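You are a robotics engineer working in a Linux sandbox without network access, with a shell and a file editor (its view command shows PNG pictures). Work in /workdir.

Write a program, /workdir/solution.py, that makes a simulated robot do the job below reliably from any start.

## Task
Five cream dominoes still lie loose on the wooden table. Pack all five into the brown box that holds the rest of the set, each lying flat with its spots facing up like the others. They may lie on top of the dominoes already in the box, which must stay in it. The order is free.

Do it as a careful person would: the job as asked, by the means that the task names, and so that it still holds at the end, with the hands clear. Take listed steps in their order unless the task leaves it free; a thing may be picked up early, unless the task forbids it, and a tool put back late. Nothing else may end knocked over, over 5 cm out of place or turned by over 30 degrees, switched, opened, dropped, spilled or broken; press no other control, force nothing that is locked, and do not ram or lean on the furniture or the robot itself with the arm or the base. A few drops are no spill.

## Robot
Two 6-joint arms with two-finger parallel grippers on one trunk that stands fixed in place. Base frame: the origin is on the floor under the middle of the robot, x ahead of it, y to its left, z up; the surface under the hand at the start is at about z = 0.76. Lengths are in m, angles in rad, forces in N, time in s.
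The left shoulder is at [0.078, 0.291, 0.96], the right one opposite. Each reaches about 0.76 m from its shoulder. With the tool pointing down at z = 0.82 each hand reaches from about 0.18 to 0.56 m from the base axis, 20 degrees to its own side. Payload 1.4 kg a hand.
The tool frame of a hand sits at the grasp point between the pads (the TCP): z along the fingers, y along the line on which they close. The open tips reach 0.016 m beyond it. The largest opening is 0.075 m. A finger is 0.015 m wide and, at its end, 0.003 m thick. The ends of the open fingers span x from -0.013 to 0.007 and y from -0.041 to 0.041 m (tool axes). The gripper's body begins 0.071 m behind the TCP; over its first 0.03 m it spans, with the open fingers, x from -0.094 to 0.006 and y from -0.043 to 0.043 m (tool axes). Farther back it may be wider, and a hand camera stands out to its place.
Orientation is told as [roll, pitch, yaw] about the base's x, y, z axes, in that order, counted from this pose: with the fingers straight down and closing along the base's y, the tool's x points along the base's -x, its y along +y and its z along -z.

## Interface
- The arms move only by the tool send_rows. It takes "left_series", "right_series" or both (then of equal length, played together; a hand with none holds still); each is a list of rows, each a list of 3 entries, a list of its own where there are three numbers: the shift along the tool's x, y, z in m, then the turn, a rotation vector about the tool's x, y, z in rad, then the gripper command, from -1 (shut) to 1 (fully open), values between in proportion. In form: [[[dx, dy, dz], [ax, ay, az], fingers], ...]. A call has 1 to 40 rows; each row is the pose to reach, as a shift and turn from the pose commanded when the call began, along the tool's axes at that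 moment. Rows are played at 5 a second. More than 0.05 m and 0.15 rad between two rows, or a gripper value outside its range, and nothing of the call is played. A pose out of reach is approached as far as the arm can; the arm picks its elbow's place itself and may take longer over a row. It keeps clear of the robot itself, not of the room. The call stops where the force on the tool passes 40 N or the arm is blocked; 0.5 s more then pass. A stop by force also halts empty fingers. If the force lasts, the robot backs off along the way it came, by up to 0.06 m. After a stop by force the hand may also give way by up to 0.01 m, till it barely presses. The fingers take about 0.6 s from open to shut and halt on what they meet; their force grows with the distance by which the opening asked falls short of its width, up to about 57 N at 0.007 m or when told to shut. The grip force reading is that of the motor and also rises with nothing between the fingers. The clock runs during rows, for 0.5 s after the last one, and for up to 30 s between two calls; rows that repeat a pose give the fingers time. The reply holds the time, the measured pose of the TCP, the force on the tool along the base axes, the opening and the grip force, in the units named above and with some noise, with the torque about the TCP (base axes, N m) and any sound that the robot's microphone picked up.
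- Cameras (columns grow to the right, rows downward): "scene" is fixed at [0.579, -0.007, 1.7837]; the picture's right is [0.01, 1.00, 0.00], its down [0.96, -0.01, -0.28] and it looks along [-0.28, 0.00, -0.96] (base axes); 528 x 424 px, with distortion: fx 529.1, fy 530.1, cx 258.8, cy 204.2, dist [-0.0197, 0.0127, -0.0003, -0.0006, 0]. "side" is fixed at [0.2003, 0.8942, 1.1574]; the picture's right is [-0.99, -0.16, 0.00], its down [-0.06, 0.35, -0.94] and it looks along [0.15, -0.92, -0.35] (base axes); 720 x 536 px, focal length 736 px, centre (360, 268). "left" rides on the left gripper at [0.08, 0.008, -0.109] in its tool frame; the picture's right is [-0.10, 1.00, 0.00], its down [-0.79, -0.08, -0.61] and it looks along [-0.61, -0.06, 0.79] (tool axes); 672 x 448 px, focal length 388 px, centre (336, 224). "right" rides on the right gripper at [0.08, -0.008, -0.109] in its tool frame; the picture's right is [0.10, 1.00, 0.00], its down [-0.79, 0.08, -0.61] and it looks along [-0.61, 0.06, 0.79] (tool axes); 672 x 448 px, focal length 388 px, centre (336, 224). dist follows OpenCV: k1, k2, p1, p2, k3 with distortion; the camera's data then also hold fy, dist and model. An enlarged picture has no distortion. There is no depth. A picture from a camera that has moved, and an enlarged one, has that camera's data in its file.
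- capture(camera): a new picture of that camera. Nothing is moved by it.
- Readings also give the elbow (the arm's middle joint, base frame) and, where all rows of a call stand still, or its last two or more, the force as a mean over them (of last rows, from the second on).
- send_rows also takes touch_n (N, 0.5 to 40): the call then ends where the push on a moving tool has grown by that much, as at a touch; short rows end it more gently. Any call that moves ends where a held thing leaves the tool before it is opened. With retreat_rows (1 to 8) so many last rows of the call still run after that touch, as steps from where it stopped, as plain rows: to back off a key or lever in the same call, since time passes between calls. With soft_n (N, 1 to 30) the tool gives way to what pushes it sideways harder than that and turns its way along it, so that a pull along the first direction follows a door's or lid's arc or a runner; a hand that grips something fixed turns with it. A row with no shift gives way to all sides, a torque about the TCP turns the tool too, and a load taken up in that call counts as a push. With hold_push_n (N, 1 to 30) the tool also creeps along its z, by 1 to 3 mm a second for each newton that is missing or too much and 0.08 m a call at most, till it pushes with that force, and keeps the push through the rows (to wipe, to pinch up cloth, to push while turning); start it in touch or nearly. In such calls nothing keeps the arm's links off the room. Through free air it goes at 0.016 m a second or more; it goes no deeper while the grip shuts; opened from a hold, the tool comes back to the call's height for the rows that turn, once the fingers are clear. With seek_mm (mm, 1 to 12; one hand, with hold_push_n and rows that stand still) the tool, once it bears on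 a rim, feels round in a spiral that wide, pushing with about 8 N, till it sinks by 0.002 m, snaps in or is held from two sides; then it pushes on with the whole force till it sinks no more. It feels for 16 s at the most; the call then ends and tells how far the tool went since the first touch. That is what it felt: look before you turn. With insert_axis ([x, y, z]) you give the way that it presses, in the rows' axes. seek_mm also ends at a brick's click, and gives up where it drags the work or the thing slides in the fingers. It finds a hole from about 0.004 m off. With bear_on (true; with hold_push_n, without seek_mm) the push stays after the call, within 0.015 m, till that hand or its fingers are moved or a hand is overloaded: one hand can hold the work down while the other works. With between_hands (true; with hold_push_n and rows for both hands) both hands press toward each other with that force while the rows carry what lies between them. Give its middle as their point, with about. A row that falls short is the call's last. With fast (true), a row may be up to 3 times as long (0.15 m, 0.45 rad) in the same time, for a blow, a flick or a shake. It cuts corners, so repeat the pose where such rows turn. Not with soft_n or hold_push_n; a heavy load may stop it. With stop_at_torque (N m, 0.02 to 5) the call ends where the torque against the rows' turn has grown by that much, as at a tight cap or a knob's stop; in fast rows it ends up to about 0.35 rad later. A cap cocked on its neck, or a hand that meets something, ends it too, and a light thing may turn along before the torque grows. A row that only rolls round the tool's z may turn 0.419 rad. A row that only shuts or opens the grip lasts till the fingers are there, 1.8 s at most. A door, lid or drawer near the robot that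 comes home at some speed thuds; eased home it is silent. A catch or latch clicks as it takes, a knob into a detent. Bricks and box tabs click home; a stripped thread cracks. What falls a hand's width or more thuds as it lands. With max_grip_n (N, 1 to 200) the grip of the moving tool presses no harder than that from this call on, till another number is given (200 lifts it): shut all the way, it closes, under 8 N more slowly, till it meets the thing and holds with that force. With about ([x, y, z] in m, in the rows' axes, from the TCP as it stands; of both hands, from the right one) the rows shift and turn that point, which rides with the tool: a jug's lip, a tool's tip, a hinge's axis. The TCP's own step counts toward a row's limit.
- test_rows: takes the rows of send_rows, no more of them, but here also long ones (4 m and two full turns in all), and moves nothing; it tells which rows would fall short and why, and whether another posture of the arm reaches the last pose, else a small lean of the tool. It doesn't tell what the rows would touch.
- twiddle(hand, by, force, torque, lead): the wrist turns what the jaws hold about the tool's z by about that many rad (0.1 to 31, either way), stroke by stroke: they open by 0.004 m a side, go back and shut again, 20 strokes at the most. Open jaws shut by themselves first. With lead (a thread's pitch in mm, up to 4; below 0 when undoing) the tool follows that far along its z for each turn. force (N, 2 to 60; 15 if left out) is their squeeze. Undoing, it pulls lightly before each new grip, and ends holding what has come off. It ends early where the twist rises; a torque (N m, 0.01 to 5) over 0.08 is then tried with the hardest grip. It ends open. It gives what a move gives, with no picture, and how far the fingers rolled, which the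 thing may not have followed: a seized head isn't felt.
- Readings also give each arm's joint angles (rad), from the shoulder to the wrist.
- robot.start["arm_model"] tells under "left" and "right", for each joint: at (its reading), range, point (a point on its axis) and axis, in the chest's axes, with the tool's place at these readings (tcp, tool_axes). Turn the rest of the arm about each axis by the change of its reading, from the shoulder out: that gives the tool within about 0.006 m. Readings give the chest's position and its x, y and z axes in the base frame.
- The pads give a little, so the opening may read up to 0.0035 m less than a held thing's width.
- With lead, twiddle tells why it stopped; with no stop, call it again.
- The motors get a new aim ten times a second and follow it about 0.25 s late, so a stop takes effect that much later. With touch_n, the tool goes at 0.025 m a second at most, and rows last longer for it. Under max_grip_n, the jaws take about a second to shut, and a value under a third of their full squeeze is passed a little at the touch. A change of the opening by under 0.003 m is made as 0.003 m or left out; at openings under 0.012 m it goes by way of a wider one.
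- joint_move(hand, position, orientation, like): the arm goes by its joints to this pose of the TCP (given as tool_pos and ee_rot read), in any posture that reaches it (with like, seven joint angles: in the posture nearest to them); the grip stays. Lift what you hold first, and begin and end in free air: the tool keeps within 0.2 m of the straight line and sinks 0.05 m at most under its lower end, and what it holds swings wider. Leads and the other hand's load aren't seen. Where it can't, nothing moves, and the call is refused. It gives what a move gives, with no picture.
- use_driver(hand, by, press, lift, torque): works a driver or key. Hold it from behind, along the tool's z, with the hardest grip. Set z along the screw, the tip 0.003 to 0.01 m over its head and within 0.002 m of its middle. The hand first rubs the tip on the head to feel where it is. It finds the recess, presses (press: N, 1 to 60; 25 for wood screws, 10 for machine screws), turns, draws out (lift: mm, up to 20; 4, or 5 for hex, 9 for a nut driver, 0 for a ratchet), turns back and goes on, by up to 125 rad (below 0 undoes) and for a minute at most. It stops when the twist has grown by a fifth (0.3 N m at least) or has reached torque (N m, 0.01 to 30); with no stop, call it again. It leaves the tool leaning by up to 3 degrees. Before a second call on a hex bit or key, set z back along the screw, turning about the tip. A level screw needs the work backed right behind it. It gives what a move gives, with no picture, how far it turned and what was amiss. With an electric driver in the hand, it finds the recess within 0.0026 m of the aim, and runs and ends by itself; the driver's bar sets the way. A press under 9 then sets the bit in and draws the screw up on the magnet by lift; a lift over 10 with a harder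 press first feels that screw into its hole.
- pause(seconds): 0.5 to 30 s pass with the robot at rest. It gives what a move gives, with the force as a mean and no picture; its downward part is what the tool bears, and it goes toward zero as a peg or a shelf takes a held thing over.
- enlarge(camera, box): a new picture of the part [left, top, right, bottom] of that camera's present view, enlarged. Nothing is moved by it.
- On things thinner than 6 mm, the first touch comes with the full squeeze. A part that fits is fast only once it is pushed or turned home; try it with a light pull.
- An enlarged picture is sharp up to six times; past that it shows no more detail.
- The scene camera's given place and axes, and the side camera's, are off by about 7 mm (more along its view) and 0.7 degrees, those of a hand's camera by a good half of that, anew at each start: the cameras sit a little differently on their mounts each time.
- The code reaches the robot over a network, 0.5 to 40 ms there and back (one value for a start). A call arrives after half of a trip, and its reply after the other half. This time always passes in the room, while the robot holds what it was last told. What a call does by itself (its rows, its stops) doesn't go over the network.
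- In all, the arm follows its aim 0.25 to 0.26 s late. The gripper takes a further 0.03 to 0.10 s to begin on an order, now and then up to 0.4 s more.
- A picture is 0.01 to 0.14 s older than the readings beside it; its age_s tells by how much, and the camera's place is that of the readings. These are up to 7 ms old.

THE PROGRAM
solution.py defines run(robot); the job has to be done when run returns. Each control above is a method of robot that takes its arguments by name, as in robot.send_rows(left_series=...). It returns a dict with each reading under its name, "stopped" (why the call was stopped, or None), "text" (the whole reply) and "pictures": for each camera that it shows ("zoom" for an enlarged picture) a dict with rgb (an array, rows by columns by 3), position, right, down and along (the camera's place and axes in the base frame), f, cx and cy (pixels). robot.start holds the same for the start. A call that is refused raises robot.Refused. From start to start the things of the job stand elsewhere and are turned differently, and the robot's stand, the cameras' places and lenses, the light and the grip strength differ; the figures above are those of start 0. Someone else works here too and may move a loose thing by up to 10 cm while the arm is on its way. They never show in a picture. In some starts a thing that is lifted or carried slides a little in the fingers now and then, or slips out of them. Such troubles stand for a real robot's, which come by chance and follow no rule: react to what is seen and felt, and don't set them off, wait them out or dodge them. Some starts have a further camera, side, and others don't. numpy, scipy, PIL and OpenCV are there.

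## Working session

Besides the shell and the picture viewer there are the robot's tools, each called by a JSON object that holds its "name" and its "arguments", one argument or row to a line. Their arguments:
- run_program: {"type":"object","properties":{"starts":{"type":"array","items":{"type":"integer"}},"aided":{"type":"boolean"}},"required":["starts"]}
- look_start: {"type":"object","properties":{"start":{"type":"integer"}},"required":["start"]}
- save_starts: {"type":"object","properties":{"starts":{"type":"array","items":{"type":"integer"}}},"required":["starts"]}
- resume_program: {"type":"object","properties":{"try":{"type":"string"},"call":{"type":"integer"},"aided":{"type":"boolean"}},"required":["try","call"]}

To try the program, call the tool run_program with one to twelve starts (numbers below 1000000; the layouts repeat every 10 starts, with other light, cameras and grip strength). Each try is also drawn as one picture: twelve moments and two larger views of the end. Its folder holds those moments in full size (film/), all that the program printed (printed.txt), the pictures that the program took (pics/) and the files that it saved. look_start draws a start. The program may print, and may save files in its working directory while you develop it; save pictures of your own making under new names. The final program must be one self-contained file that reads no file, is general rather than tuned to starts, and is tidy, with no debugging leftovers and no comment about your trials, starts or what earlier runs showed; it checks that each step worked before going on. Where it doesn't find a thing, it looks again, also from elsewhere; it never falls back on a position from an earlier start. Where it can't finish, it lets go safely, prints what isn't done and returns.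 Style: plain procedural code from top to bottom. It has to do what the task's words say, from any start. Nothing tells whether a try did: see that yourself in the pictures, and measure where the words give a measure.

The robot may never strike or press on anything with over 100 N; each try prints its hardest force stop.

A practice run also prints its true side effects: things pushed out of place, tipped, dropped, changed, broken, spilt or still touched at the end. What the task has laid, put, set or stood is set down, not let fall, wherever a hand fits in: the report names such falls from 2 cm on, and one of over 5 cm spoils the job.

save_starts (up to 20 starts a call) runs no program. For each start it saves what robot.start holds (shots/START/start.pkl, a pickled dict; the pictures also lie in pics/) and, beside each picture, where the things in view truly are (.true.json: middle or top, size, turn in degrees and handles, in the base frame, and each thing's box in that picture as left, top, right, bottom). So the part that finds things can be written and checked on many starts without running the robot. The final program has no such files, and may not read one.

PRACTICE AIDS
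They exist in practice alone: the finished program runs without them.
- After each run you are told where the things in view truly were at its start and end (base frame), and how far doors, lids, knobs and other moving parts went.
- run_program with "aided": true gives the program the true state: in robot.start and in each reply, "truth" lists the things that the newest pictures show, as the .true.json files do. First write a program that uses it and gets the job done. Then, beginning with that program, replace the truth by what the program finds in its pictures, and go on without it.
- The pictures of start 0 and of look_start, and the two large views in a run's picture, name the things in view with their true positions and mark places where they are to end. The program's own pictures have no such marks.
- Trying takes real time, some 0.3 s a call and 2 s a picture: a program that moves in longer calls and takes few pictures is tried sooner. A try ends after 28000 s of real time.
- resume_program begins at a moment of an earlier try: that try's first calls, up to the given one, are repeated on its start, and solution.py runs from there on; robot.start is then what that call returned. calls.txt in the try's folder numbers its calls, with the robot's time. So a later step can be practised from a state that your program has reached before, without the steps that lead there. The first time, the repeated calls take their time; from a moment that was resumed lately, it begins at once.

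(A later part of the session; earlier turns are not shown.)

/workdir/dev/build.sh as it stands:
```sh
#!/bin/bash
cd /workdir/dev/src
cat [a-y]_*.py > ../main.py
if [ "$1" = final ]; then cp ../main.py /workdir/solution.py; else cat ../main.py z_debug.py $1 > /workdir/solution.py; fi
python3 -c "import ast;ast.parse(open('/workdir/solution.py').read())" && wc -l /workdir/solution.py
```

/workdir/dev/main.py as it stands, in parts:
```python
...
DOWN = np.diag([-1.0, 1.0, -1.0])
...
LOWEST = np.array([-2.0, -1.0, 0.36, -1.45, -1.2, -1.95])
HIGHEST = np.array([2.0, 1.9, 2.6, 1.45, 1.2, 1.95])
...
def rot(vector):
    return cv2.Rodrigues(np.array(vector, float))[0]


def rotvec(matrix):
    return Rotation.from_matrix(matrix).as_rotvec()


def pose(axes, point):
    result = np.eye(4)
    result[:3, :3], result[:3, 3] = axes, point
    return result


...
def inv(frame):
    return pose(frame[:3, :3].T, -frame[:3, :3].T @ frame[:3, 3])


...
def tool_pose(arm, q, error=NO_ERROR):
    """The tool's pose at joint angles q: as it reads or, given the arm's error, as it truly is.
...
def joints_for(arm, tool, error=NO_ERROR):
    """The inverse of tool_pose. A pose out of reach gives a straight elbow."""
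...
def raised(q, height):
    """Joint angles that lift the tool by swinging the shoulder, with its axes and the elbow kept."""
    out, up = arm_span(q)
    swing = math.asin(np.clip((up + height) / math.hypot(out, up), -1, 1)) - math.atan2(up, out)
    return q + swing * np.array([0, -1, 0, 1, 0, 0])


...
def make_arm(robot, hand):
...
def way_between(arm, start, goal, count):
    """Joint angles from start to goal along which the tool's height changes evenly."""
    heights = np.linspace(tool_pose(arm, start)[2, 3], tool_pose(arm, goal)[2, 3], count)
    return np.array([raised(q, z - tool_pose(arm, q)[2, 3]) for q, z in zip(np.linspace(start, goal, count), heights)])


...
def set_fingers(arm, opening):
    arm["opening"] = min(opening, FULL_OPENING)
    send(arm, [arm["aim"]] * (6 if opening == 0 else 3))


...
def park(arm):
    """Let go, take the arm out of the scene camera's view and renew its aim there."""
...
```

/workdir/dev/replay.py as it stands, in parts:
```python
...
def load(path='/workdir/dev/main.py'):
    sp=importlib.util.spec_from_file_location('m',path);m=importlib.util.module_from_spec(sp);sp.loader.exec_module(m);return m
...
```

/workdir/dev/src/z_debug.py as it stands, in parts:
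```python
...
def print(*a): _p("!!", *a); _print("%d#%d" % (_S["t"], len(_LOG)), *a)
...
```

```bash
cd /workdir && grep -n "8, 1" runs/015_start29/trace.txt | cut -c1-230 | head -60; python3 - <<'E'
import pickle,re
s,L=pickle.load(open('/workdir/runs/015_start29/log.pkl','rb'))
for i,(n,k,r) in enumerate(L):
    if isinstance(r,dict) and n=='send_rows':
        lines=[l for l in r['text'].split('\n') if not re.match(r'(time|left_|right_|chest)',l) and l.strip()]
        if any('reach' in l for l in lines):
            h='left' if 'left_series' in k else 'right'
            print(i+1,h,r[h+'_tool_pos'],r[h+'_ee_rot'],r[h+'_joint angles'],lines)
E
```

```text
3:[ 18.0 #20] survey box (394 4 784.0 y12 t0.0) faces 20 loose [((9, 9), '(346 -405 770.0 y-23 t0.0)'), ((9, 6), '(338 -313 770.0 y-174 t0.0)'), ((6, 3), '(541 -189 770.0 y-67 t0.0)'), (None, '(224 -91 770.0 y111 t0.0)'), ((8, 3),
11:[ 60.8 #39] survey box (394 4 784.0 y12 t0.0) faces 20 loose [((9, 9), '(410 -395 770.0 y-27 t0.0)'), ((9, 6), '(338 -313 770.0 y-174 t0.0)'), ((6, 3), '(541 -189 770.0 y-67 t0.0)'), ((8, 3), '(526 188 770.0 y-135 t0.0)'), ((8,
27:[107.6 #72] survey box (395 4 784.0 y12 t0.0) faces 20 loose [((9, 9), '(410 -395 770.0 y-27 t0.0)'), ((6, 3), '(541 -189 770.0 y-67 t0.0)'), ((8, 3), '(526 188 770.0 y-135 t0.0)'), ((8, 1), '(249 212 770.0 y58 t0.0)')]
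44:[151.7 #103] survey box (394 4 784.0 y12 t0.0) faces 20 loose [((6, 3), '(541 -189 770.0 y-67 t0.0)'), ((8, 3), '(526 188 770.0 y-135 t0.0)'), ((8, 1), '(249 212 770.0 y58 t0.0)')]
58:[190.8 #129] survey box (395 3 784.0 y12 t0.0) faces 20 loose [((6, 3), '(541 -189 770.0 y-67 t0.0)'), ((8, 1), '(249 212 770.0 y58 t0.0)')]
75:[239.3 #163] survey box (395 3 784.0 y12 t0.0) faces 20 loose [(None, '(219 -90 770.0 y-81 t0.0)'), ((8, 1), '(249 212 770.0 y58 t0.0)')]
76:[239.3 #163] plan_packing left (8, 1) c2.6 w0.025 open 0.049 pitch 0 grasp (1 0 8.0 y180 t180.0) slot (398 -11 794.0 y12 t0.0) tip 0.00 gap 0.016 c1.9 cpu 0.4
77:[244.5 #165] look_at (8, 1) there (249 212 770.0 y58 t0.0) tool-in-dom [-20.4  36.9  79.1] err [  5.5 -17.2   1.1] [-0.6 -0.9 -2.8] bend 2.32
78:[244.5 #165] plan_packing left (8, 1) c2.6 w0.025 open 0.049 pitch 0 grasp (1 0 8.0 y180 t180.0) slot (398 -11 794.0 y12 t0.0) tip 0.00 gap 0.016 c1.9 cpu 0.2
80:[250.9 #172] look_at (8, 1) there (249 212 770.0 y58 t0.0) tool-in-dom [-21.6  41.9  71.6] err [  5.1 -17.4   1.5] [-0.7 -0.9 -2.9] bend 2.34
82:[256.5 #179] look_at (8, 1) there (249 212 770.0 y58 t0.0) tool-in-dom [-25.1  51.   80.4] err [  5.4 -17.7   1.4] [-0.6 -0.9 -3. ] bend 2.34
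84:[262.0 #186] look_at (8, 1) there (249 212 770.0 y58 t0.0) tool-in-dom [-25.3  50.   81.7] err [  5.5 -18.2   0.9] [-0.8 -0.6 -2.9] bend 2.33
86:[269.3 #193] look_at (8, 1) there (249 212 770.0 y58 t0.0) tool-in-dom [-26.2  52.2  91.4] err [  4.9 -17.9   1. ] [-0.7 -0.8 -2.8] bend 2.31
88:[277.2 #200] look_at (8, 1) there (249 212 770.0 y58 t0.0) tool-in-dom [-25.8  52.2  91.3] err [  5.5 -18.1   1.5] [-0.6 -0.7 -2.7] bend 2.31
90:[280.6 #205] survey box (395 3 784.0 y12 t0.0) faces 20 loose [((8, 1), '(249 212 770.0 y58 t0.0)')]
91:[280.6 #205] plan_packing left (8, 1) c5.6 w0.025 open 0.049 pitch 10 grasp (12 0 8.9 y180 t170.0) slot (405 -45 794.0 y12 t0.0) tip 0.00 gap 0.008 c1.3 cpu 0.4
92:[285.4 #207] look_at (8, 1) there (249 212 770.0 y58 t0.0) tool-in-dom [-4.2 47.4 78.2] err [  4.5 -17.7   1.1] [-0.3 -1.  -2.7] bend 2.35
93:[285.4 #207] plan_packing left (8, 1) c5.6 w0.025 open 0.049 pitch 10 grasp (12 0 8.9 y180 t170.0) slot (405 -45 794.0 y12 t0.0) tip 0.00 gap 0.008 c1.3 cpu 0.2
95:[292.9 #214] look_at (8, 1) there (249 212 770.0 y58 t0.0) tool-in-dom [13.8 18.6 34.1] err [  4.4 -16.4   1.5] [-0.4 -1.1 -2.8] bend 2.37
97:[299.0 #221] look_at (8, 1) there (249 212 770.0 y58 t0.0) tool-in-dom [12.3 17.1 33.2] err [  4.4 -16.8   1.4] [-0.6 -1.2 -3. ] bend 2.37
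99:[305.1 #228] look_at (8, 1) there (249 212 770.0 y58 t0.0) tool-in-dom [12.8 18.2 33.6] err [  4.4 -16.7   1.4] [-0.6 -1.  -2.9] bend 2.37
101:[311.2 #235] look_at (8, 1) there (249 212 770.0 y58 t0.0) tool-in-dom [13.9 17.1 34. ] err [  4.7 -16.3   1.4] [-0.6 -1.1 -2.9] bend 2.37
103:[318.1 #242] look_at (8, 1) there (249 212 770.0 y58 t0.0) tool-in-dom [16.8  5.1 -5.3] err [  5.1 -15.4   1.7] [-0.6 -1.3 -2.9] bend 2.37
105:[324.2 #249] look_at (8, 1) there (249 212 770.0 y58 t0.0) tool-in-dom [16.3  6.  -6.5] err [  5.2 -15.7   2. ] [-0.6 -1.3 -2.9] bend 2.37
107:[330.3 #256] look_at (8, 1) there (249 212 770.0 y58 t0.0) tool-in-dom [16.2  5.  -6. ] err [  5.1 -15.8   1.8] [-0.6 -1.2 -2.9] bend 2.37
109:[336.4 #263] look_at (8, 1) there (249 212 770.0 y58 t0.0) tool-in-dom [15.7  5.  -5.4] err [  4.9 -15.7   1.9] [-0.5 -1.3 -2.9] bend 2.38
111:[342.5 #270] look_at (8, 1) gone (249 212 770.0 y58 t0.0) tool-in-dom [16.4  6.5 -6.8] err [  4.9 -15.7   1.9] [-0.5 -1.3 -2.9] bend 2.38
113:[348.9 #277] survey box (395 4 784.0 y12 t0.0) faces 20 loose [((8, 1), '(245 215 770.0 y66 t0.0)')]
114:[348.9 #277] plan_packing left (8, 1) c6.9 w0.025 open 0.049 pitch 5 grasp (13 0 8.5 y180 t175.0) slot (405 -45 794.0 y12 t0.0) tip 0.00 gap 0.008 c1.5 cpu 0.3
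115:[353.6 #279] look_at (8, 1) there (245 215 770.0 y66 t0.0) tool-in-dom [ 4.2 41.4 79.7] err [  5.2 -18.2   1.6] [-0.1 -0.9 -2.8] bend 2.35
116:[353.6 #279] plan_packing left (8, 1) c6.9 w0.025 open 0.049 pitch 5 grasp (13 0 8.5 y180 t175.0) slot (405 -45 794.0 y12 t0.0) tip 0.00 gap 0.008 c1.5 cpu 0.2
118:[361.0 #286] look_at (8, 1) there (245 215 770.0 y66 t0.0) tool-in-dom [12.6 17.4 33.8] err [  5.4 -17.    2.2] [-0.4 -1.  -2.8] bend 2.38
120:[367.1 #293] look_at (8, 1) there (245 215 770.0 y66 t0.0) tool-in-dom [12.  15.9 33.3] err [  5.2 -17.1   1.8] [-0.6 -1.  -3. ] bend 2.38
122:[373.2 #300] look_at (8, 1) there (245 215 770.0 y66 t0.0) tool-in-dom [13.3 15.5 34.1] err [  5.3 -16.9   2. ] [-0.6 -0.9 -2.8] bend 2.38
124:[379.3 #307] look_at (8, 1) there (245 215 770.0 y66 t0.0) tool-in-dom [12.4 15.6 33.9] err [  5.2 -17.    2.1] [-0.6 -0.9 -2.9] bend 2.38
126:[386.2 #314] look_at (8, 1) there (245 215 770.0 y66 t0.0) tool-in-dom [15.3  2.8 -5.1] err [  5.4 -16.3   2.3] [-0.5 -1.3 -3. ] bend 2.38
128:[392.3 #321] look_at (8, 1) there (245 215 770.0 y66 t0.0) tool-in-dom [14.7  3.2 -5.6] err [  5.7 -16.    2.2] [-0.5 -1.2 -2.8] bend 2.38
130:[398.2 #328] look_at (8, 1) there (245 215 770.0 y66 t0.0) tool-in-dom [13.7  4.7 -5.9] err [  5.5 -16.5   2.4] [-0.7 -1.3 -3.1] bend 2.39
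132:[404.1 #335] look_at (8, 1) there (245 215 770.0 y66 t0.0) tool-in-dom [14.9  4.9 -5.6] err [  5.5 -16.1   2.2] [-0.6 -1.2 -2.9] bend 2.39
134:[410.2 #342] look_at (8, 1) there (245 215 770.0 y66 t0.0) tool-in-dom [14.5  4.9 -6.2] err [  5.5 -16.1   2.3] [-0.7 -1.2 -3. ] bend 2.39
136:[416.3 #350] survey box (395 3 784.0 y12 t0.0) faces 20 loose [(None, '(224 -90 770.0 y113 t0.0)'), ((8, 1), '(245 215 770.0 y66 t0.0)')]
137:[416.3 #350] plan_packing right (8, 1) c9.8 w0.025 open 0.049 pitch 20 grasp (9 0 9.3 y180 t160.0) slot (458 -34 794.0 y12 t0.0) tip 0.00 gap 0.008 c0.9 cpu 0.6
138:[429.0 #353] look_at (8, 1) there (245 215 770.0 y66 t0.0) tool-in-dom [-35.2 -13.   66.3] err [ 22.9 -32.2 -10.9] [ 4.4 -2.7 -3.1] bend 0.78
139:[429.0 #353] plan_packing right (8, 1) c10.5 w0.025 open 0.075 pitch 35 grasp (-16 -11 8.8 y-146 t145.0) slot (458 -34 794.0 y12 t0.0) tip 0.00 gap 0.008 c1.0 cpu 0.2
140:[432.3 #355] look_at (8, 1) there (245 215 770.0 y66 t0.0) tool-in-dom [-74.8 -35.2  66.6] err [ 16.4 -30.6 -13.3] [ 3.8 -3.1 -2.7] bend 1.43
141:[432.3 #355] plan_packing right (8, 1) c10.5 w0.025 open 0.075 pitch 35 grasp (-16 -11 8.8 y-146 t145.0) slot (458 -34 794.0 y12 t0.0) tip 0.00 gap 0.008 c1.0 cpu 0.2
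142:[435.6 #357] look_at (8, 1) there (245 215 770.0 y66 t0.0) tool-in-dom [-16.3 -14.8  30.1] err [ 23.7 -32.4 -13.7] [ 3.7 -3.4 -2.9] bend 1.14
144:[437.8 #360] look_at (8, 1) there (245 215 770.0 y66 t0.0) tool-in-dom [-18.8  -7.7  29.2] err [ 21.5 -31.5 -14.9] [ 4.  -3.2 -2.6] bend 1.16
146:[440.7 #363] look_at (8, 1) there (245 215 770.0 y66 t0.0) tool-in-dom [-11.9  -9.6  -6.6] err [ 22.6 -32.2 -13.8] [ 4.  -3.  -2.5] bend 1.17
148:[446.2 #370] look_at (8, 1) there (245 215 770.0 y66 t0.0) tool-in-dom [-12.7  -9.6  -7.9] err [ 22.5 -32.  -13.7] [ 3.8 -3.1 -2.7] bend 1.17
150:[465.4 #381] survey box (395 3 784.0 y12 t0.0) faces 20 loose [(None, '(223 -90 770.0 y113 t0.0)'), ((8, 1), '(228 240 770.0 y122 t0.0)')]
151:[465.4 #381] plan_packing right (8, 1) c8.6 w0.025 open 0.061 pitch 45 grasp (-12 0 7.9 y180 t135.0) slot (504 10 794.0 y12 t0.0) tip 0.00 gap 0.016 c0.7 cpu 0.7
152:[478.6 #384] look_at (8, 1) there (228 240 770.0 y122 t0.0) tool-in-dom [-94.6   9.5  73.4] err [ 21.2 -29.5 -12.6] [ 4.2 -1.7 -0.6] bend 1.22
153:[478.6 #384] plan_packing right (8, 1) c8.6 w0.025 open 0.061 pitch 45 grasp (-12 0 7.9 y180 t135.0) slot (504 10 794.0 y12 t0.0) tip 0.00 gap 0.016 c0.7 cpu 0.3
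155:[483.5 #387] look_at (8, 1) there (228 240 770.0 y122 t0.0) tool-in-dom [-8.9  0.5 27.6] err [ 24.1 -30.8 -15.3] [ 4.6 -1.8 -0.4] bend 0.97
157:[488.6 #394] look_at (8, 1) there (228 240 770.0 y122 t0.0) tool-in-dom [-2.6 -3.1  9.7] err [ 24.  -30.7 -16. ] [ 4.6 -1.7 -0.3] bend 0.97
159:[495.1 #401] look_at (8, 1) there (228 240 770.0 y122 t0.0) tool-in-dom [-1.8  0.1  8.5] err [ 23.4 -30.5 -15.6] [ 4.8 -1.7 -0.2] bend 0.98
161:[501.4 #408] look_at (8, 1) there (228 240 770.0 y122 t0.0) tool-in-dom [-3.1 -1.7  6.6] err [ 22.6 -30.3 -16. ] [ 4.6 -1.6 -0.2] bend 0.98
163:[507.5 #415] look_at (8, 1) there (228 240 770.0 y122 t0.0) tool-in-dom [-3.  -1.5  7.1] err [ 21.4 -30.  -15.9] [ 4.8 -1.5 -0.1] bend 0.98
165:[513.6 #422] look_at (8, 1) there (228 240 770.0 y122 t0.0) tool-in-dom [-2.9 -3.1  7.5] err [ 22.  -30.3 -15.9] [ 4.7 -1.7 -0.2] bend 0.98
164 left [0.2043, 0.2373, 0.864] [0.009, -0.014, 1.07] [0.159, -0.311, 0.0, 2.557, 0.897, 1.587, 1.229] ["left hand out of reach, approached as far as the arm can: row 16 (row 16: the arm would meet the robot's body; short by 0.004 m and 0.0 rad)", "left joints allow a turn about the tool's z of: [1.047, 0.0]"]
166 left [0.204, 0.2377, 0.8627] [0.009, -0.016, 1.072] [0.159, -0.311, 0.0, 2.562, 0.892, 1.588, 1.232] ["left hand out of reach, approached as far as the arm can: row 1 (row 1: the arm would meet the robot's body; short by 0.003 m and 0.017 rad)", "left joints allow a turn about the tool's z of: [1.047, -0.698]"]
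173 left [0.1897, 0.2403, 0.8643] [0.035, -0.004, 1.061] [0.157, -0.347, 0.0, 2.581, 0.939, 1.587, 1.218] ["left hand out of reach, approached as far as the arm can: row 1 (row 1: the arm would meet the robot's body; short by 0.033 m and 0.0 rad)", "left joints allow a turn about the tool's z of: [0.873, 0.0]"]
180 left [0.19, 0.2412, 0.8663] [0.038, -0.002, 1.061] [0.15, -0.346, 0.0, 2.573, 0.949, 1.587, 1.21] ["left hand out of reach, approached as far as the arm can: row 1 (row 1: the arm would meet the robot's body; short by 0.027 m and 0.017 rad)", "left joints allow a turn about the tool's z of: [0.873, 0.0]"]
187 left [0.1901, 0.2417, 0.8774] [0.03, -0.004, 1.072] [0.143, -0.379, 0.0, 2.545, 1.004, 1.585, 1.216] ["left hand out of reach, approached as far as the arm can: row 10 (row 10: the arm would meet the robot's body; short by 0.006 m and 0.0 rad)", "left joints allow a turn about the tool's z of: [1.047, -0.698]"]
201 left [0.179, 0.4343, 1.0243] [-0.003, 0.023, 1.185] [-0.92, -0.159, 0.0, 1.798, 1.524, 1.56, 0.265] ['left hand out of reach, approached as far as the arm can: row 9 (row 9: joint 4 at its end (1 is at the shoulder); short by 0.01 m and 0.0 rad)', "left joints allow a turn about the tool's z of: [1.047, -0.349]"]
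206 left [0.204, 0.2549, 0.8639] [0.012, -0.166, 1.042] [0.208, -0.386, 0.0, 2.585, 0.902, 1.731, 1.248] ["left hand out of reach, approached as far as the arm can: row 14 (row 14: the arm would meet the robot's body; short by 0.006 m and 0.0 rad)", "left joints allow a turn about the tool's z of: [0.873, 0.0]"]
271 left [0.1895, 0.2723, 0.8675] [0.065, -0.18, 1.077] [0.143, -0.429, 0.0, 2.594, 0.976, 1.761, 1.223] ["left hand out of reach, approached as far as the arm can: row 9 (row 9: the arm would meet the robot's body; short by 0.003 m and 0.0 rad)", "left joints allow a turn about the tool's z of: [0.698, 0.0]"]
278 left [0.206, 0.2584, 0.8646] [-0.009, -0.112, 1.194] [0.113, -0.394, 0.0, 2.592, 0.908, 1.676, 1.306] ["left hand out of reach, approached as far as the arm can: row 14 (row 14: the arm would meet the robot's body; short by 0.005 m and 0.0 rad)", "left joints allow a turn about the tool's z of: [1.047, 0.0]"]
343 left [0.1919, 0.2679, 0.8564] [0.064, -0.094, 1.194] [0.065, -0.361, 0.0, 2.611, 0.925, 1.681, 1.264] ["left hand out of reach, approached as far as the arm can: row 8 (row 8: the arm would meet the robot's body; short by 0.009 m and 0.0 rad)", "left joints allow a turn about the tool's z of: [0.873, 0.0]"]
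364 right [0.227, 0.2283, 0.7939] [-0.039, -0.695, 1.831] [1.196, 0.885, 0.0, 1.407, 0.237, 1.213, -0.508] ["right hand out of reach, approached as far as the arm can: row 1 (row 1: the arm would meet the robot's body; short by 0.003 m and 0.0 rad)", "right joints allow a turn about the tool's z of: [1.047, 0.0]"]
388 right [0.2098, 0.2564, 0.8199] [-0.077, -0.848, 2.21] [1.176, 0.948, 0.0, 1.229, 0.368, 0.922, -0.792] ["right hand out of reach, approached as far as the arm can: row 2 (row 2: the arm would meet the robot's body; short by 0.004 m and 0.0 rad)", "right joints allow a turn about the tool's z of: [2.967, 0.0]"]
390 right [0.2114, 0.2651, 0.8122] [-0.112, -0.864, 2.241] [1.18, 0.981, 0.0, 1.211, 0.325, 0.92, -0.794] ["right hand out of reach, approached as far as the arm can: row 1 (row 1: the arm would meet the robot's body; short by 0.003 m and 0.0 rad)", "right joints allow a turn about the tool's z of: [2.967, 0.0]"]
391 right [0.2115, 0.2646, 0.8116] [-0.108, -0.862, 2.237] [1.178, 0.981, 0.0, 1.213, 0.325, 0.92, -0.794] ["right hand out of reach, approached as far as the arm can: row 1 (row 1: the arm would meet the robot's body; short by 0.003 m and 0.017 rad)", "right joints allow a turn about the tool's z of: [2.967, 0.0]"]
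392 right [0.2114, 0.2646, 0.8116] [-0.108, -0.862, 2.237] [1.178, 0.981, 0.0, 1.213, 0.325, 0.92, -0.794] ["right hand out of reach, approached as far as the arm can: row 1 (row 1: the arm would meet the robot's body; short by 0.005 m and 0.017 rad)", "right joints allow a turn about the tool's z of: [2.967, 0.0]"]
439 right [0.2155, 0.2539, 0.8146] [-0.066, -0.672, 2.196] [1.208, 1.031, 0.0, 1.011, 0.628, 1.066, -0.841] ["right hand out of reach, approached as far as the arm can: row 3 (row 3: the arm would meet the robot's body; short by 0.004 m and 0.0 rad)", "right joints allow a turn about the tool's z of: [2.967, 0.0]"]
440 right [0.2154, 0.2539, 0.8147] [-0.066, -0.672, 2.196] [1.208, 1.031, 0.0, 1.011, 0.628, 1.066, -0.841] ["right hand out of reach, approached as far as the arm can: row 1 (row 1: the arm would meet the robot's body; short by 0.016 m and 0.0 rad)", "right joints allow a turn about the tool's z of: [2.967, 0.0]"]
441 right [0.2154, 0.2539, 0.8147] [-0.066, -0.672, 2.196] [1.208, 1.031, 0.0, 1.011, 0.628, 1.066, -0.841] ["right hand out of reach, approached as far as the arm can: row 1 (row 1: the arm would meet the robot's body; short by 0.006 m and 0.017 rad)", "right joints allow a turn about the tool's z of: [2.967, 0.0]"]
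442 right [0.2154, 0.2539, 0.8146] [-0.066, -0.672, 2.196] [1.208, 1.031, 0.0, 1.011, 0.628, 1.066, -0.841] ["right hand out of reach, approached as far as the arm can: row 1 (row 1: the arm would meet the robot's body; short by 0.006 m and 0.017 rad)", "right joints allow a turn about the tool's z of: [2.967, 0.0]"]
446 right [0.2136, 0.2531, 0.8162] [-0.058, -0.669, 2.192] [1.21, 1.031, 0.0, 1.002, 0.644, 1.066, -0.841] ["right hand out of reach, approached as far as the arm can: row 4 (row 4: the arm would meet the robot's body; short by 0.006 m and 0.0 rad)", "right joints allow a turn about the tool's z of: [2.967, 0.0]"]
453 right [0.2123, 0.2511, 0.8185] [-0.045, -0.667, 2.181] [1.21, 1.026, 0.0, 1.0, 0.658, 1.065, -0.836] ["right hand out of reach, approached as far as the arm can: row 4 (row 4: the arm would meet the robot's body; short by 0.004 m and 0.0 rad)", "right joints allow a turn about the tool's z of: [2.967, 0.0]"]
490 right [0.2108, 0.2567, 0.8103] [-0.066, -0.845, 2.202] [1.175, 0.972, 0.0, 1.22, 0.36, 0.923, -0.794] ["right hand out of reach, approached as far as the arm can: row 4 (row 4: the arm would meet the robot's body; short by 0.011 m and 0.0 rad)", "right joints allow a turn about the tool's z of: [2.967, 0.0]"]
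491 right [0.2108, 0.2566, 0.8102] [-0.066, -0.845, 2.202] [1.175, 0.972, 0.0, 1.22, 0.36, 0.923, -0.794] ["right hand out of reach, approached as far as the arm can: row 1 (row 1: the arm would meet the robot's body; short by 0.011 m and 0.0 rad)", "right joints allow a turn about the tool's z of: [2.967, 0.0]"]
497 right [0.2078, 0.252, 0.8078] [-0.035, -0.831, 2.18] [1.176, 0.972, 0.0, 1.22, 0.386, 0.923, -0.794] ["right hand out of reach, approached as far as the arm can: row 3 (row 3: the arm would meet the robot's body; short by 0.007 m and 0.0 rad)", "right joints allow a turn about the tool's z of: [2.967, 0.0]"]
539 left [0.1904, -0.0204, 0.8759] [0.005, 0.024, -1.112] [1.178, 0.532, 0.0, 1.569, 1.065, 1.574, 0.066] ["left hand out of reach, approached as far as the arm can: row 4 (row 4: the arm would meet the robot's body; short by 0.006 m and 0.105 rad)", "left joints allow a turn about the tool's z of: [2.094, -1.92]"]
541 left [0.1904, -0.0204, 0.8759] [0.005, 0.024, -1.112] [1.178, 0.532, 0.0, 1.569, 1.065, 1.574, 0.066] ["left hand out of reach, approached as far as the arm can: row 1 (row 1: the arm would meet the robot's body; short by 0.008 m and 0.122 rad)", "left joints allow a turn about the tool's z of: [2.094, -1.92]"]
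543 left [0.1766, -0.0334, 0.8787] [0.01, 0.016, -0.836] [1.192, 0.539, 0.0, 1.546, 1.073, 1.574, 0.356] ["left hand out of reach, approached as far as the arm can: row 3 (row 3: the arm would meet the robot's body; short by 0.007 m and 0.105 rad)", "left joints allow a turn about the tool's z of: [2.443, 0.0]"]
545 left [0.1775, -0.0347, 0.8782] [0.01, 0.014, -0.836] [1.192, 0.545, 0.0, 1.539, 1.075, 1.574, 0.356] ["left hand out of reach, approached as far as the arm can: row 1 (row 1: the arm would meet the robot's body; short by 0.023 m and 0.087 rad)", "left joints allow a turn about the tool's z of: [2.443, 0.0]"]
547 left [0.0948, 0.1732, 0.9226] [0.016, 0.032, 0.539] [0.925, -0.559, 0.0, 2.459, 1.26, 1.541, 1.464] ["left hand out of reach, approached as far as the arm can: row 16 (row 16: the arm would meet the robot's body; short by 0.024 m and 0.07 rad)", "left joints allow a turn about the tool's z of: [1.745, 0.0]"]
558 right [0.2056, 0.2672, 0.8263] [-0.107, -0.828, 2.531] [1.171, 1.189, 0.0, 0.698, 0.892, 0.805, -1.164] ["right hand out of reach, approached as far as the arm can: row 2 (row 2: the arm would meet the robot's body; short by 0.008 m and 0.017 rad)", "right joints allow a turn about the tool's z of: [0.0, 0.0]"]
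559 right [0.2055, 0.2672, 0.8263] [-0.107, -0.828, 2.531] [1.171, 1.189, 0.0, 0.698, 0.892, 0.805, -1.164] ["right hand out of reach, approached as far as the arm can: row 1 (row 1: the arm would meet the robot's body; short by 0.011 m and 0.035 rad)", "right joints allow a turn about the tool's z of: [0.0, 0.0]"]
560 right [0.2055, 0.2672, 0.8262] [-0.105, -0.828, 2.531] [1.171, 1.189, 0.0, 0.698, 0.892, 0.805, -1.164] ["right hand out of reach, approached as far as the arm can: row 1 (row 1: the arm would meet the robot's body; short by 0.006 m and 0.0 rad)", "right joints allow a turn about the tool's z of: [0.0, 0.0]"]
561 right [0.2054, 0.2672, 0.8262] [-0.105, -0.828, 2.531] [1.171, 1.189, 0.0, 0.698, 0.892, 0.805, -1.164] ["right hand out of reach, approached as far as the arm can: row 1 (row 1: the arm would meet the robot's body; short by 0.006 m and 0.017 rad)", "right joints allow a turn about the tool's z of: [0.0, 0.0]"]
562 right [0.2054, 0.2672, 0.8261] [-0.105, -0.828, 2.531] [1.171, 1.189, 0.0, 0.698, 0.892, 0.805, -1.164] ["right hand out of reach, approached as far as the arm can: row 1 (row 1: the arm would meet the robot's body; short by 0.005 m and 0.0 rad)", "right joints allow a turn about the tool's z of: [0.0, 0.0]"]
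563 right [0.2054, 0.2672, 0.8261] [-0.105, -0.828, 2.531] [1.171, 1.189, 0.0, 0.698, 0.892, 0.805, -1.164] ["right hand out of reach, approached as far as the arm can: row 1 (row 1: the arm would meet the robot's body; short by 0.004 m and 0.0 rad)", "right joints allow a turn about the tool's z of: [0.0, 0.0]"]
565 right [0.204, 0.2656, 0.8289] [-0.091, -0.826, 2.52] [1.173, 1.185, 0.0, 0.693, 0.909, 0.805, -1.162] ["right hand out of reach, approached as far as the arm can: row 5 (row 5: the arm would meet the robot's body; short by 0.006 m and 0.0 rad)", "right joints allow a turn about the tool's z of: [0.0, -0.873]"]
566 right [0.204, 0.2655, 0.8289] [-0.091, -0.826, 2.52] [1.173, 1.183, 0.0, 0.693, 0.909, 0.805, -1.162] ["right hand out of reach, approached as far as the arm can: row 1 (row 1: the arm would meet the robot's body; short by 0.018 m and 0.052 rad)", "right joints allow a turn about the tool's z of: [0.0, -0.873]"]
568 right [0.2048, 0.2667, 0.8341] [-0.101, -0.827, 2.531] [1.173, 1.187, 0.0, 0.667, 0.929, 0.803, -1.168] ["right hand out of reach, approached as far as the arm can: row 1 (row 1: the arm would meet the robot's body; short by 0.005 m and 0.017 rad)", "right joints allow a turn about the tool's z of: [0.0, -0.873]"]
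572 right [0.2042, 0.2656, 0.8327] [-0.091, -0.826, 2.524] [1.173, 1.187, 0.0, 0.67, 0.932, 0.803, -1.168] ["right hand out of reach, approached as far as the arm can: row 1 (row 1: the arm would meet the robot's body; short by 0.036 m and 0.0 rad)", "right joints allow a turn about the tool's z of: [0.0, -0.873]"]
594 right [0.198, 0.2479, 0.9653] [-0.168, -0.832, 2.587] [1.171, 1.103, 0.0, 0.311, 1.332, 0.803, -1.18] ["right hand out of reach, approached as far as the arm can: row 1 (row 1: the arm can't take that pose from this posture; short by 0.048 m and 0.052 rad)", "right joints allow a turn about the tool's z of: [0.0, 0.0]"]
595 right [0.2121, 0.2501, 0.96] [-0.173, -0.82, 2.541] [1.155, 1.096, 0.0, 0.346, 1.279, 0.827, -1.145] ["right hand out of reach, approached as far as the arm can: row 3 (row 3: the arm can't take that pose from this posture; short by 0.01 m and 0.035 rad)", "right joints allow a turn about the tool's z of: [0.0, 0.0]"]
606 right [0.2132, 0.2477, 0.8214] [-0.038, -0.66, 2.177] [1.208, 1.018, 0.0, 1.002, 0.675, 1.066, -0.84] ["right hand out of reach, approached as far as the arm can: row 2 (row 2: the arm would meet the robot's body; short by 0.006 m and 0.0 rad)", "right joints allow a turn about the tool's z of: [2.967, 0.0]"]
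607 right [0.2132, 0.2477, 0.8214] [-0.038, -0.66, 2.177] [1.208, 1.018, 0.0, 1.002, 0.675, 1.066, -0.84] ["right hand out of reach, approached as far as the arm can: row 1 (row 1: the arm would meet the robot's body; short by 0.019 m and 0.017 rad)", "right joints allow a turn about the tool's z of: [2.967, 0.0]"]
608 right [0.2131, 0.2477, 0.8214] [-0.038, -0.66, 2.177] [1.208, 1.018, 0.0, 1.002, 0.675, 1.066, -0.84] ["right hand out of reach, approached as far as the arm can: row 1 (row 1: the arm would meet the robot's body; short by 0.003 m and 0.0 rad)", "right joints allow a turn about the tool's z of: [2.967, 0.0]"]
613 right [0.2113, 0.2454, 0.8261] [-0.019, -0.651, 2.168] [1.208, 1.018, 0.0, 0.979, 0.717, 1.065, -0.84] ["right hand out of reach, approached as far as the arm can: row 4 (row 4: the arm would meet the robot's body; short by 0.004 m and 0.0 rad)", "right joints allow a turn about the tool's z of: [2.967, 0.0]"]
642 right [0.2178, 0.2162, 0.9951] [-0.03, -0.654, 2.143] [1.178, 0.983, 0.0, 0.358, 1.363, 1.066, -0.841] ["right hand out of reach, approached as far as the arm can: row 2 (row 2: the arm can't take that pose from this posture; short by 0.008 m and 0.0 rad)", "right joints allow a turn about the tool's z of: [0.0, -1.222]"]
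643 right [0.2568, 0.2053, 1.0004] [-0.031, -0.653, 2.018] [1.108, 0.988, 0.0, 0.326, 1.363, 1.093, -0.784] ["right hand out of reach, approached as far as the arm can: row 4 (row 4: the arm can't take that pose from this posture; short by 0.008 m and 0.017 rad)", "right joints allow a turn about the tool's z of: [0.0, -1.222]"]
676 right [0.2093, 0.2578, 0.8079] [-0.08, -0.847, 2.211] [1.18, 0.97, 0.0, 1.237, 0.333, 0.929, -0.791] ["right hand out of reach, approached as far as the arm can: row 4 (row 4: the arm would meet the robot's body; short by 0.004 m and 0.0 rad)", "right joints allow a turn about the tool's z of: [2.967, 0.0]"]
677 right [0.2092, 0.2579, 0.808] [-0.08, -0.847, 2.211] [1.18, 0.97, 0.0, 1.237, 0.333, 0.929, -0.789] ["right hand out of reach, approached as far as the arm can: row 1 (row 1: the arm would meet the robot's body; short by 0.011 m and 0.017 rad)", "right joints allow a turn about the tool's z of: [2.967, 0.0]"]
679 right [0.2114, 0.262, 0.8101] [-0.112, -0.855, 2.237] [1.18, 0.974, 0.0, 1.23, 0.319, 0.929, -0.796] ["right hand out of reach, approached as far as the arm can: row 1 (row 1: the arm would meet the robot's body; short by 0.005 m and 0.017 rad)", "right joints allow a turn about the tool's z of: [2.967, 0.0]"]
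683 right [0.2093, 0.2597, 0.8089] [-0.087, -0.852, 2.218] [1.18, 0.974, 0.0, 1.23, 0.332, 0.925, -0.791] ["right hand out of reach, approached as far as the arm can: row 4 (row 4: the arm would meet the robot's body; short by 0.006 m and 0.0 rad)", "right joints allow a turn about the tool's z of: [2.967, 0.0]"]
725 right [0.2133, 0.2522, 0.8255] [-0.077, -0.681, 2.206] [1.21, 0.997, 0.0, 1.037, 0.627, 1.065, -0.843] ["right hand out of reach, approached as far as the arm can: row 2 (row 2: the arm would meet the robot's body; short by 0.004 m and 0.0 rad)", "right joints allow a turn about the tool's z of: [2.967, 0.0]"]
726 right [0.2127, 0.2505, 0.8186] [-0.063, -0.673, 2.198] [1.21, 1.009, 0.0, 1.037, 0.627, 1.065, -0.843] ["right hand out of reach, approached as far as the arm can: row 1 (row 1: the arm would meet the robot's body; short by 0.009 m and 0.017 rad)", "right joints allow a turn about the tool's z of: [2.967, 0.0]"]
729 right [0.2138, 0.2541, 0.8199] [-0.074, -0.681, 2.201] [1.21, 1.014, 0.0, 1.026, 0.618, 1.065, -0.838] ["right hand out of reach, approached as far as the arm can: row 1 (row 1: the arm would meet the robot's body; short by 0.005 m and 0.017 rad)", "right joints allow a turn about the tool's z of: [2.967, 0.0]"]
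733 right [0.2124, 0.253, 0.8174] [-0.068, -0.677, 2.197] [1.211, 1.016, 0.0, 1.031, 0.616, 1.065, -0.836] ["right hand out of reach, approached as far as the arm can: row 1 (row 1: the arm would meet the robot's body; short by 0.003 m and 0.017 rad)", "right joints allow a turn about the tool's z of: [2.967, 0.0]"]
```

```bash
cd /workdir/dev && cat > src/z_exp4.py <<'E'

def test_path(arm, aims):
    origin = inv(tool_pose(arm, arm["aim"]))
    rows = []
    for q in aims:
        row = origin @ tool_pose(arm, q)
        rows.append([row[:3, 3].tolist(), rotvec(row[:3, :3]).tolist(), 0.3])
    return arm["robot"].test_rows(**{arm["hand"] + "_series": rows})

def run(robot):
    arms = [make_arm(robot, hand) for hand in ("left", "right")]
    for arm in arms: park(arm)
    arm = arms[0]
    for x, y, yaw in ((0.35, 0.2, 0), (0.24, 0.226, 1.07), (0.22, 0.0, 0.0), (0.2, 0.0, 1.5), (0.2, 0.0, -1.5)):
        tool = pose(rot([0, 0, yaw]) @ DOWN, [x, y, 0.778])
        q = joints_for(arm, tool)
        path = list(way_between(arm, arm["q"], raised(q, 0.08), 8)[1:]) + [raised(q, 0.04), q]
        t = time.time()
        r = test_path(arm, path)
        _print(time.time() - t, {k: v for k, v in r.items() if k != "pictures"})
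E
./build.sh z_exp4.py
```

```text
1267 /workdir/solution.py
```

{"name": "run_program", "arguments": {
  "starts": [29]
}}

```text
start 29: the program ran to its end; ended at 11 s after 9 calls; force stops 0; side effects: none; picture: runs/016_start29/film.png
truly, at the start (base frame, m): double nine domino middle [0.336, -0.395, 0.765], turned 156.0 degrees; domino box top [0.386, 0.016, 0.764], turned 11.0 degrees; nine six domino middle [0.328, -0.303, 0.765], turned 6.0 degrees; six three domino middle [0.532, -0.18, 0.765], turned -67.0 degrees; eight three domino middle [0.519, 0.2, 0.765], turned -136.0 degrees; eight one domino middle [0.24, 0.226, 0.765], turned -122.0 degrees; double five domino middle [0.277, 0.011, 0.779], turned 11.0 degrees; five one domino middle [0.27, 0.045, 0.769], turned 11.0 degrees; four blank domino middle [0.33, 0.022, 0.779], turned 11.0 degrees; seven blank domino middle [0.284, -0.022, 0.779], turned 11.0 degrees; double one domino middle [0.277, 0.012, 0.769], turned 11.0 degrees; three blank domino middle [0.323, 0.056, 0.769], turned 11.0 degrees; four three domino middle [0.336, -0.012, 0.779], turned 11.0 degrees; five four domino middle [0.33, 0.022, 0.769], turned 11.0 degrees; four two domino middle [0.284, -0.022, 0.769], turned 11.0 degrees; seven six domino middle [0.291, -0.055, 0.779], turned 11.0 degrees
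truly, at the end (base frame, m): double nine domino middle [0.336, -0.395, 0.765], turned 156.0 degrees; domino box top [0.386, 0.016, 0.764], turned 11.0 degrees; nine six domino middle [0.328, -0.303, 0.765], turned 6.0 degrees; six three domino middle [0.532, -0.18, 0.765], turned -67.0 degrees; eight three domino middle [0.519, 0.2, 0.765], turned -136.0 degrees; eight one domino middle [0.24, 0.226, 0.765], turned -122.0 degrees
0.28835010528564453 {'stopped': None, 'text': 'every row is in reach', 'every row is in reach': ''}
0.11804318428039551 {'stopped': None, 'text': "left hand would fall short: row 7, 8 (row 7: the arm would meet the robot's body; short by 0.022 m and 0.017 rad; another posture of the arm reaches the last pose)", 'left hand would fall short': "row 7, 8 (row 7: the arm would meet the robot's body; short by 0.022 m and 0.017 rad; another posture of the arm reaches the last pose)"}
0.0933682918548584 {'stopped': None, 'text': 'every row is in reach', 'every row is in reach': ''}
0.12351012229919434 {'stopped': None, 'text': 'left hand would fall short: row 6, 7, 8, 9 (row 6: joint 6 at its end (1 is at the shoulder); short by 0.033 m and 0.017 rad; no clear posture reaches the last pose from here)', 'left hand would fall short': 'row 6, 7, 8, 9 (row 6: joint 6 at its end (1 is at the shoulder); short by 0.033 m and 0.017 rad; no clear posture reaches the last pose from here)'}
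0.13219380378723145 {'stopped': None, 'text': "left hand would fall short: row 7, 8, 9 (row 7: the arm would meet the robot's body; short by 0.02 m and 0.07 rad; no clear posture reaches the last pose from here)", 'left hand would fall short': "row 7, 8, 9 (row 7: the arm would meet the robot's body; short by 0.02 m and 0.07 rad; no clear posture reaches the last pose from here)"}
```

```bash
cd /workdir/dev && cat > src/z_exp4.py <<'E'

def test_path(arm, aims, f=0.3):
    origin = inv(tool_pose(arm, arm["aim"]))
    rows = []
    for q in aims:
        row = origin @ tool_pose(arm, q)
        rows.append([row[:3, 3].tolist(), rotvec(row[:3, :3]).tolist(), f])
    return arm["robot"].test_rows(**{arm["hand"] + "_series": rows})

def run(robot):
    arms = [make_arm(robot, hand) for hand in ("left", "right")]
    for arm in arms: park(arm)
    rng = np.random.default_rng(1); out = []
    for opening in (0.075, 0.04):
      for arm in arms:
        set_fingers(arm, opening)
        n = 0
        while n < 350:
            y = arm["side"] * rng.uniform(-0.3, 0.6); z = rng.choice([0.778, 0.778, 0.8, 0.816, 0.84, 0.86, 0.88]); yaw = rng.uniform(-math.pi, math.pi); pitch = rng.choice([0, 0, 0, 0.2, 0.4, 0.6, 0.85])
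            axes = rot([0, 0, yaw]) @ rot([0, -pitch, 0]) @ DOWN
            xs = 0.32 - 0.005 * np.arange(32)
            qs = [joints_for(arm, pose(axes, [x, y, z])) for x in xs]
            ok = [not ((q < LOWEST).any() or (q > HIGHEST).any()) for q in qs]
            if not all(ok[:22]): continue
            n += 1
            path = list(way_between(arm, arm["q"], raised(qs[0], 0.08), 9)[1:]) + qs
            try: r = test_path(arm, path, 2 * opening / 0.075 - 1)["text"]
            except robot.Refused as e: r = "REF " + str(e)
            out.append((arm["hand"], opening, y, z, yaw, pitch, r))
    pickle.dump((out, [{k: v for k, v in a.items() if k != "robot"} for a in arms]), open("map.pkl", "wb"))
E
./build.sh z_exp4.py
```

```text
1277 /workdir/solution.py
```

{"name": "run_program", "arguments": {
  "starts": [29]
}}

```text
start 29: the program ran to its end; ended at 73 s after 1408 calls; force stops 0; side effects: none; picture: runs/017_start29/film.png
truly, at the start (base frame, m): double nine domino middle [0.336, -0.395, 0.765], turned 156.0 degrees; domino box top [0.386, 0.016, 0.764], turned 11.0 degrees; nine six domino middle [0.328, -0.303, 0.765], turned 6.0 degrees; six three domino middle [0.532, -0.18, 0.765], turned -67.0 degrees; eight three domino middle [0.519, 0.2, 0.765], turned -136.0 degrees; eight one domino middle [0.24, 0.226, 0.765], turned -122.0 degrees; double five domino middle [0.277, 0.011, 0.779], turned 11.0 degrees; five one domino middle [0.27, 0.045, 0.769], turned 11.0 degrees; four blank domino middle [0.33, 0.022, 0.779], turned 11.0 degrees; seven blank domino middle [0.284, -0.022, 0.779], turned 11.0 degrees; double one domino middle [0.277, 0.012, 0.769], turned 11.0 degrees; three blank domino middle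 [0.323, 0.056, 0.769], turned 11.0 degrees; four three domino middle [0.336, -0.012, 0.779], turned 11.0 degrees; five four domino middle [0.33, 0.022, 0.769], turned 11.0 degrees; four two domino middle [0.284, -0.022, 0.769], turned 11.0 degrees; seven six domino middle [0.291, -0.055, 0.779], turned 11.0 degrees
truly, at the end (base frame, m): double nine domino middle [0.336, -0.395, 0.765], turned 156.0 degrees; domino box top [0.386, 0.016, 0.764], turned 11.0 degrees; nine six domino middle [0.328, -0.303, 0.765], turned 6.0 degrees; six three domino middle [0.532, -0.18, 0.765], turned -67.0 degrees; eight three domino middle [0.519, 0.2, 0.765], turned -136.0 degrees; eight one domino middle [0.24, 0.226, 0.765], turned -122.0 degrees
```

```bash
cd /workdir/dev && cat > t19.py <<'E'
import pickle,re,collections
from main import *
out,arms=pickle.load(open('../runs/017_start29/map.pkl','rb'));arms={a['hand']:a for a in arms}
print(collections.Counter(re.search(r'\(row \d+: ([^;]*)',r).group(1) if 'short' in r else r[:30] for *_,r in out))
D=[]
for hand,op,y,z,yaw,pitch,r in out:
    m=re.search(r'\(row (\d+): the arm would meet the robot.s body; short by ([\d.]+)',r)
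    if not m: continue
    k=int(m.group(1))-9
    if k<1: continue
    x=0.32-0.005*k+float(m.group(2))
    D.append((hand,op,x,y,z,yaw,pitch))
print(len(D))
pickle.dump(D,open('D19.pkl','wb'))
for z in (0.778,0.816,0.86,0.88):
  for op in (0.075,0.04):
    print('z',z,op)
    print(' '.join('%d:%d(%d)'%(math.degrees(d[5]),d[2]*1000,d[3]*100) for d in sorted(D,key=lambda d:d[5]) if d[4]==z and d[6]==0 and d[1]==op))
E
python3 t19.py
```

```text
Counter({"the arm would meet the robot's body": 881, 'every row is in reach': 361, 'joint 6 at its end (1 is at the shoulder)': 142, 'joint 4 at its end (1 is at the shoulder)': 11, 'joint 4, 6 at its end (1 is at the shoulder)': 4, 'the arm would meet the other arm': 1})
855
z 0.778 0.075
-118:247(-41) -103:247(8) -98:241(29) -94:234(16) -94:234(-4) -84:228(23) -80:228(5) -72:227(17) -71:227(8) -65:223(-37) -60:220(-12) -59:221(26) -59:220(-13) -56:220(8) -54:219(25) -44:211(7) -43:210(6) -41:212(-10) -33:204(19) -28:198(3) -27:197(-13) -25:196(-11) -15:188(3) -13:200(-32) -11:184(-2) -10:183(34) -3:175(10) 0:172(-9) 0:180(20) 2:202(-29) 3:193(34) 3:176(-46) 4:190(-23) 7:180(-47) 10:183(-36) 15:187(-11) 16:189(-42) 17:169(43) 20:192(12) 20:193(-38) 20:193(-7) 24:195(2) 27:199(-38) 28:198(32) 29:199(29) 29:200(3) 31:203(-34) 33:204(-13) 34:205(-30) 34:204(31) 34:205(28) 40:210(-45) 42:210(20) 51:216(39) 53:217(1) 55:219(-6) 56:220(-41) 56:219(15) 57:220(-30) 58:220(-33) 62:209(-48) 66:224(-13) 70:225(24) 74:221(-46) 76:227(-13) 84:227(32) 86:228(-22) 87:228(-28) 88:228(-3) 92:230(37) 108:228(43) 108:253(11) 117:262(33) 135:273(37)
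z 0.778 0.04
-121:240(-39) -107:211(-43) -101:228(18) -87:210(24) -80:210(0) -78:210(37) -75:209(-32) -72:209(-25) -66:208(-2) -65:208(20) -61:208(37) -60:207(5) -58:206(37) -54:203(-34) -47:200(4) -45:201(15) -45:200(7) -44:199(-18) -39:188(-41) -38:195(-25) -35:194(-2) -32:194(32) -31:192(-25) -28:191(-29) -20:186(-7) -19:186(43) -18:185(37) -14:182(-3) -12:181(-11) -10:180(39) -9:179(-3) -7:188(-36) -7:202(-31) -7:177(6) -3:204(-30) -1:173(11) 1:170(47) 9:178(11) 15:182(-13) 15:194(-24) 17:170(43) 17:186(24) 18:196(35) 18:184(0) 18:184(-12) 19:185(17) 21:187(-8) 25:190(-2) 26:190(-18) 27:190(15) 29:192(-38) 29:190(38) 36:194(25) 40:197(-9) 44:198(25) 44:201(-10) 46:200(31) 48:203(-24) 50:203(0) 56:206(-7) 57:207(8) 57:206(-40) 60:206(8) 60:206(8) 60:207(-17) 63:207(2) 66:208(4) 66:208(-15) 67:209(-41) 68:208(26) 68:209(-2) 76:210(5) 77:210(-37) 78:210(-22) 80:210(-42) 81:210(-1) 83:210(-27) 89:210(4) 94:217(-12) 95:219(-36) 103:229(-17) 103:230(3) 104:231(-7) 108:221(40) 147:230(44)
z 0.816 0.075
-91:223(-38) -66:219(-20) -64:218(-7) -56:216(-32) -32:200(-24) -31:202(-38) -24:194(-7) -15:186(42) -8:180(10) 4:224(32) 6:178(-5) 7:180(-18) 15:187(-2) 23:194(-9) 28:196(-17) 43:208(-5) 50:212(2) 51:213(-28) 61:217(7) 65:195(-49) 94:227(-20) 99:232(2) 105:236(-24)
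z 0.816 0.04
-102:216(-31) -99:203(-43) -75:205(39) -64:202(-26) -32:191(8) -29:189(13) -19:184(-1) -13:180(-5) 1:172(-41) 2:173(-3) 3:174(0) 11:179(1) 21:185(5) 27:188(-11) 35:192(-1) 39:213(34) 39:195(-11) 41:195(-34) 44:196(-5) 46:197(-25) 62:203(-16) 71:204(22) 75:205(41) 83:205(42) 94:210(-14) 97:212(-12) 97:212(5) 98:214(2) 101:217(-36)
z 0.86 0.075
-143:201(-45) -104:210(27) -86:207(-26) -79:207(-33) -75:207(11) -69:206(-26) -57:204(-4) -45:199(39) -44:199(32) -44:198(-21) -43:198(11) -42:197(24) -37:195(32) -34:191(-40) -28:190(12) -24:188(-4) -22:187(-3) -21:220(-30) -17:205(-27) -16:183(14) -9:178(-37) -5:176(-10) 4:219(-25) 8:178(3) 8:224(-29) 11:180(-6) 18:184(8) 20:184(-47) 22:186(39) 27:190(-1) 38:195(0) 44:198(-44) 53:202(35) 54:202(-38) 56:203(19) 66:205(4) 70:206(-34) 71:206(-15) 73:206(-6) 73:207(-5) 74:207(-2) 74:207(-37) 81:207(-23) 90:207(-3) 93:207(-22) 93:208(-32) 104:210(-10) 110:210(37)
z 0.86 0.04
-140:188(-44) -110:194(6) -104:192(-8) -88:190(39) -75:188(43) -69:190(-15) -65:190(39) -62:189(-30) -59:189(-7) -44:187(26) -36:185(-11) -26:182(-2) -26:181(-40) -22:215(27) -17:223(-30) -10:225(-30) 0:195(34) 2:172(21) 11:176(-1) 27:188(-19) 28:182(-39) 31:183(-17) 33:184(13) 34:195(39) 37:185(12) 70:190(-2) 71:189(26) 74:190(-17) 74:188(43) 81:190(-29) 82:190(-30) 82:190(36) 92:190(-19) 95:191(29) 99:191(-19) 102:192(-35)
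z 0.88 0.075
-115:199(-31) -45:178(18) -42:172(18) -26:210(24) 5:193(-22) 14:210(-30) 63:186(26) 76:190(28) 86:186(-27) 92:192(29) 111:214(26)
z 0.88 0.04
-88:170(40) -46:185(20) -11:201(22) -10:200(32) -7:192(33) -4:172(-24) 16:206(-30) 19:193(38) 23:214(31) 79:171(-29) 86:171(23)
```

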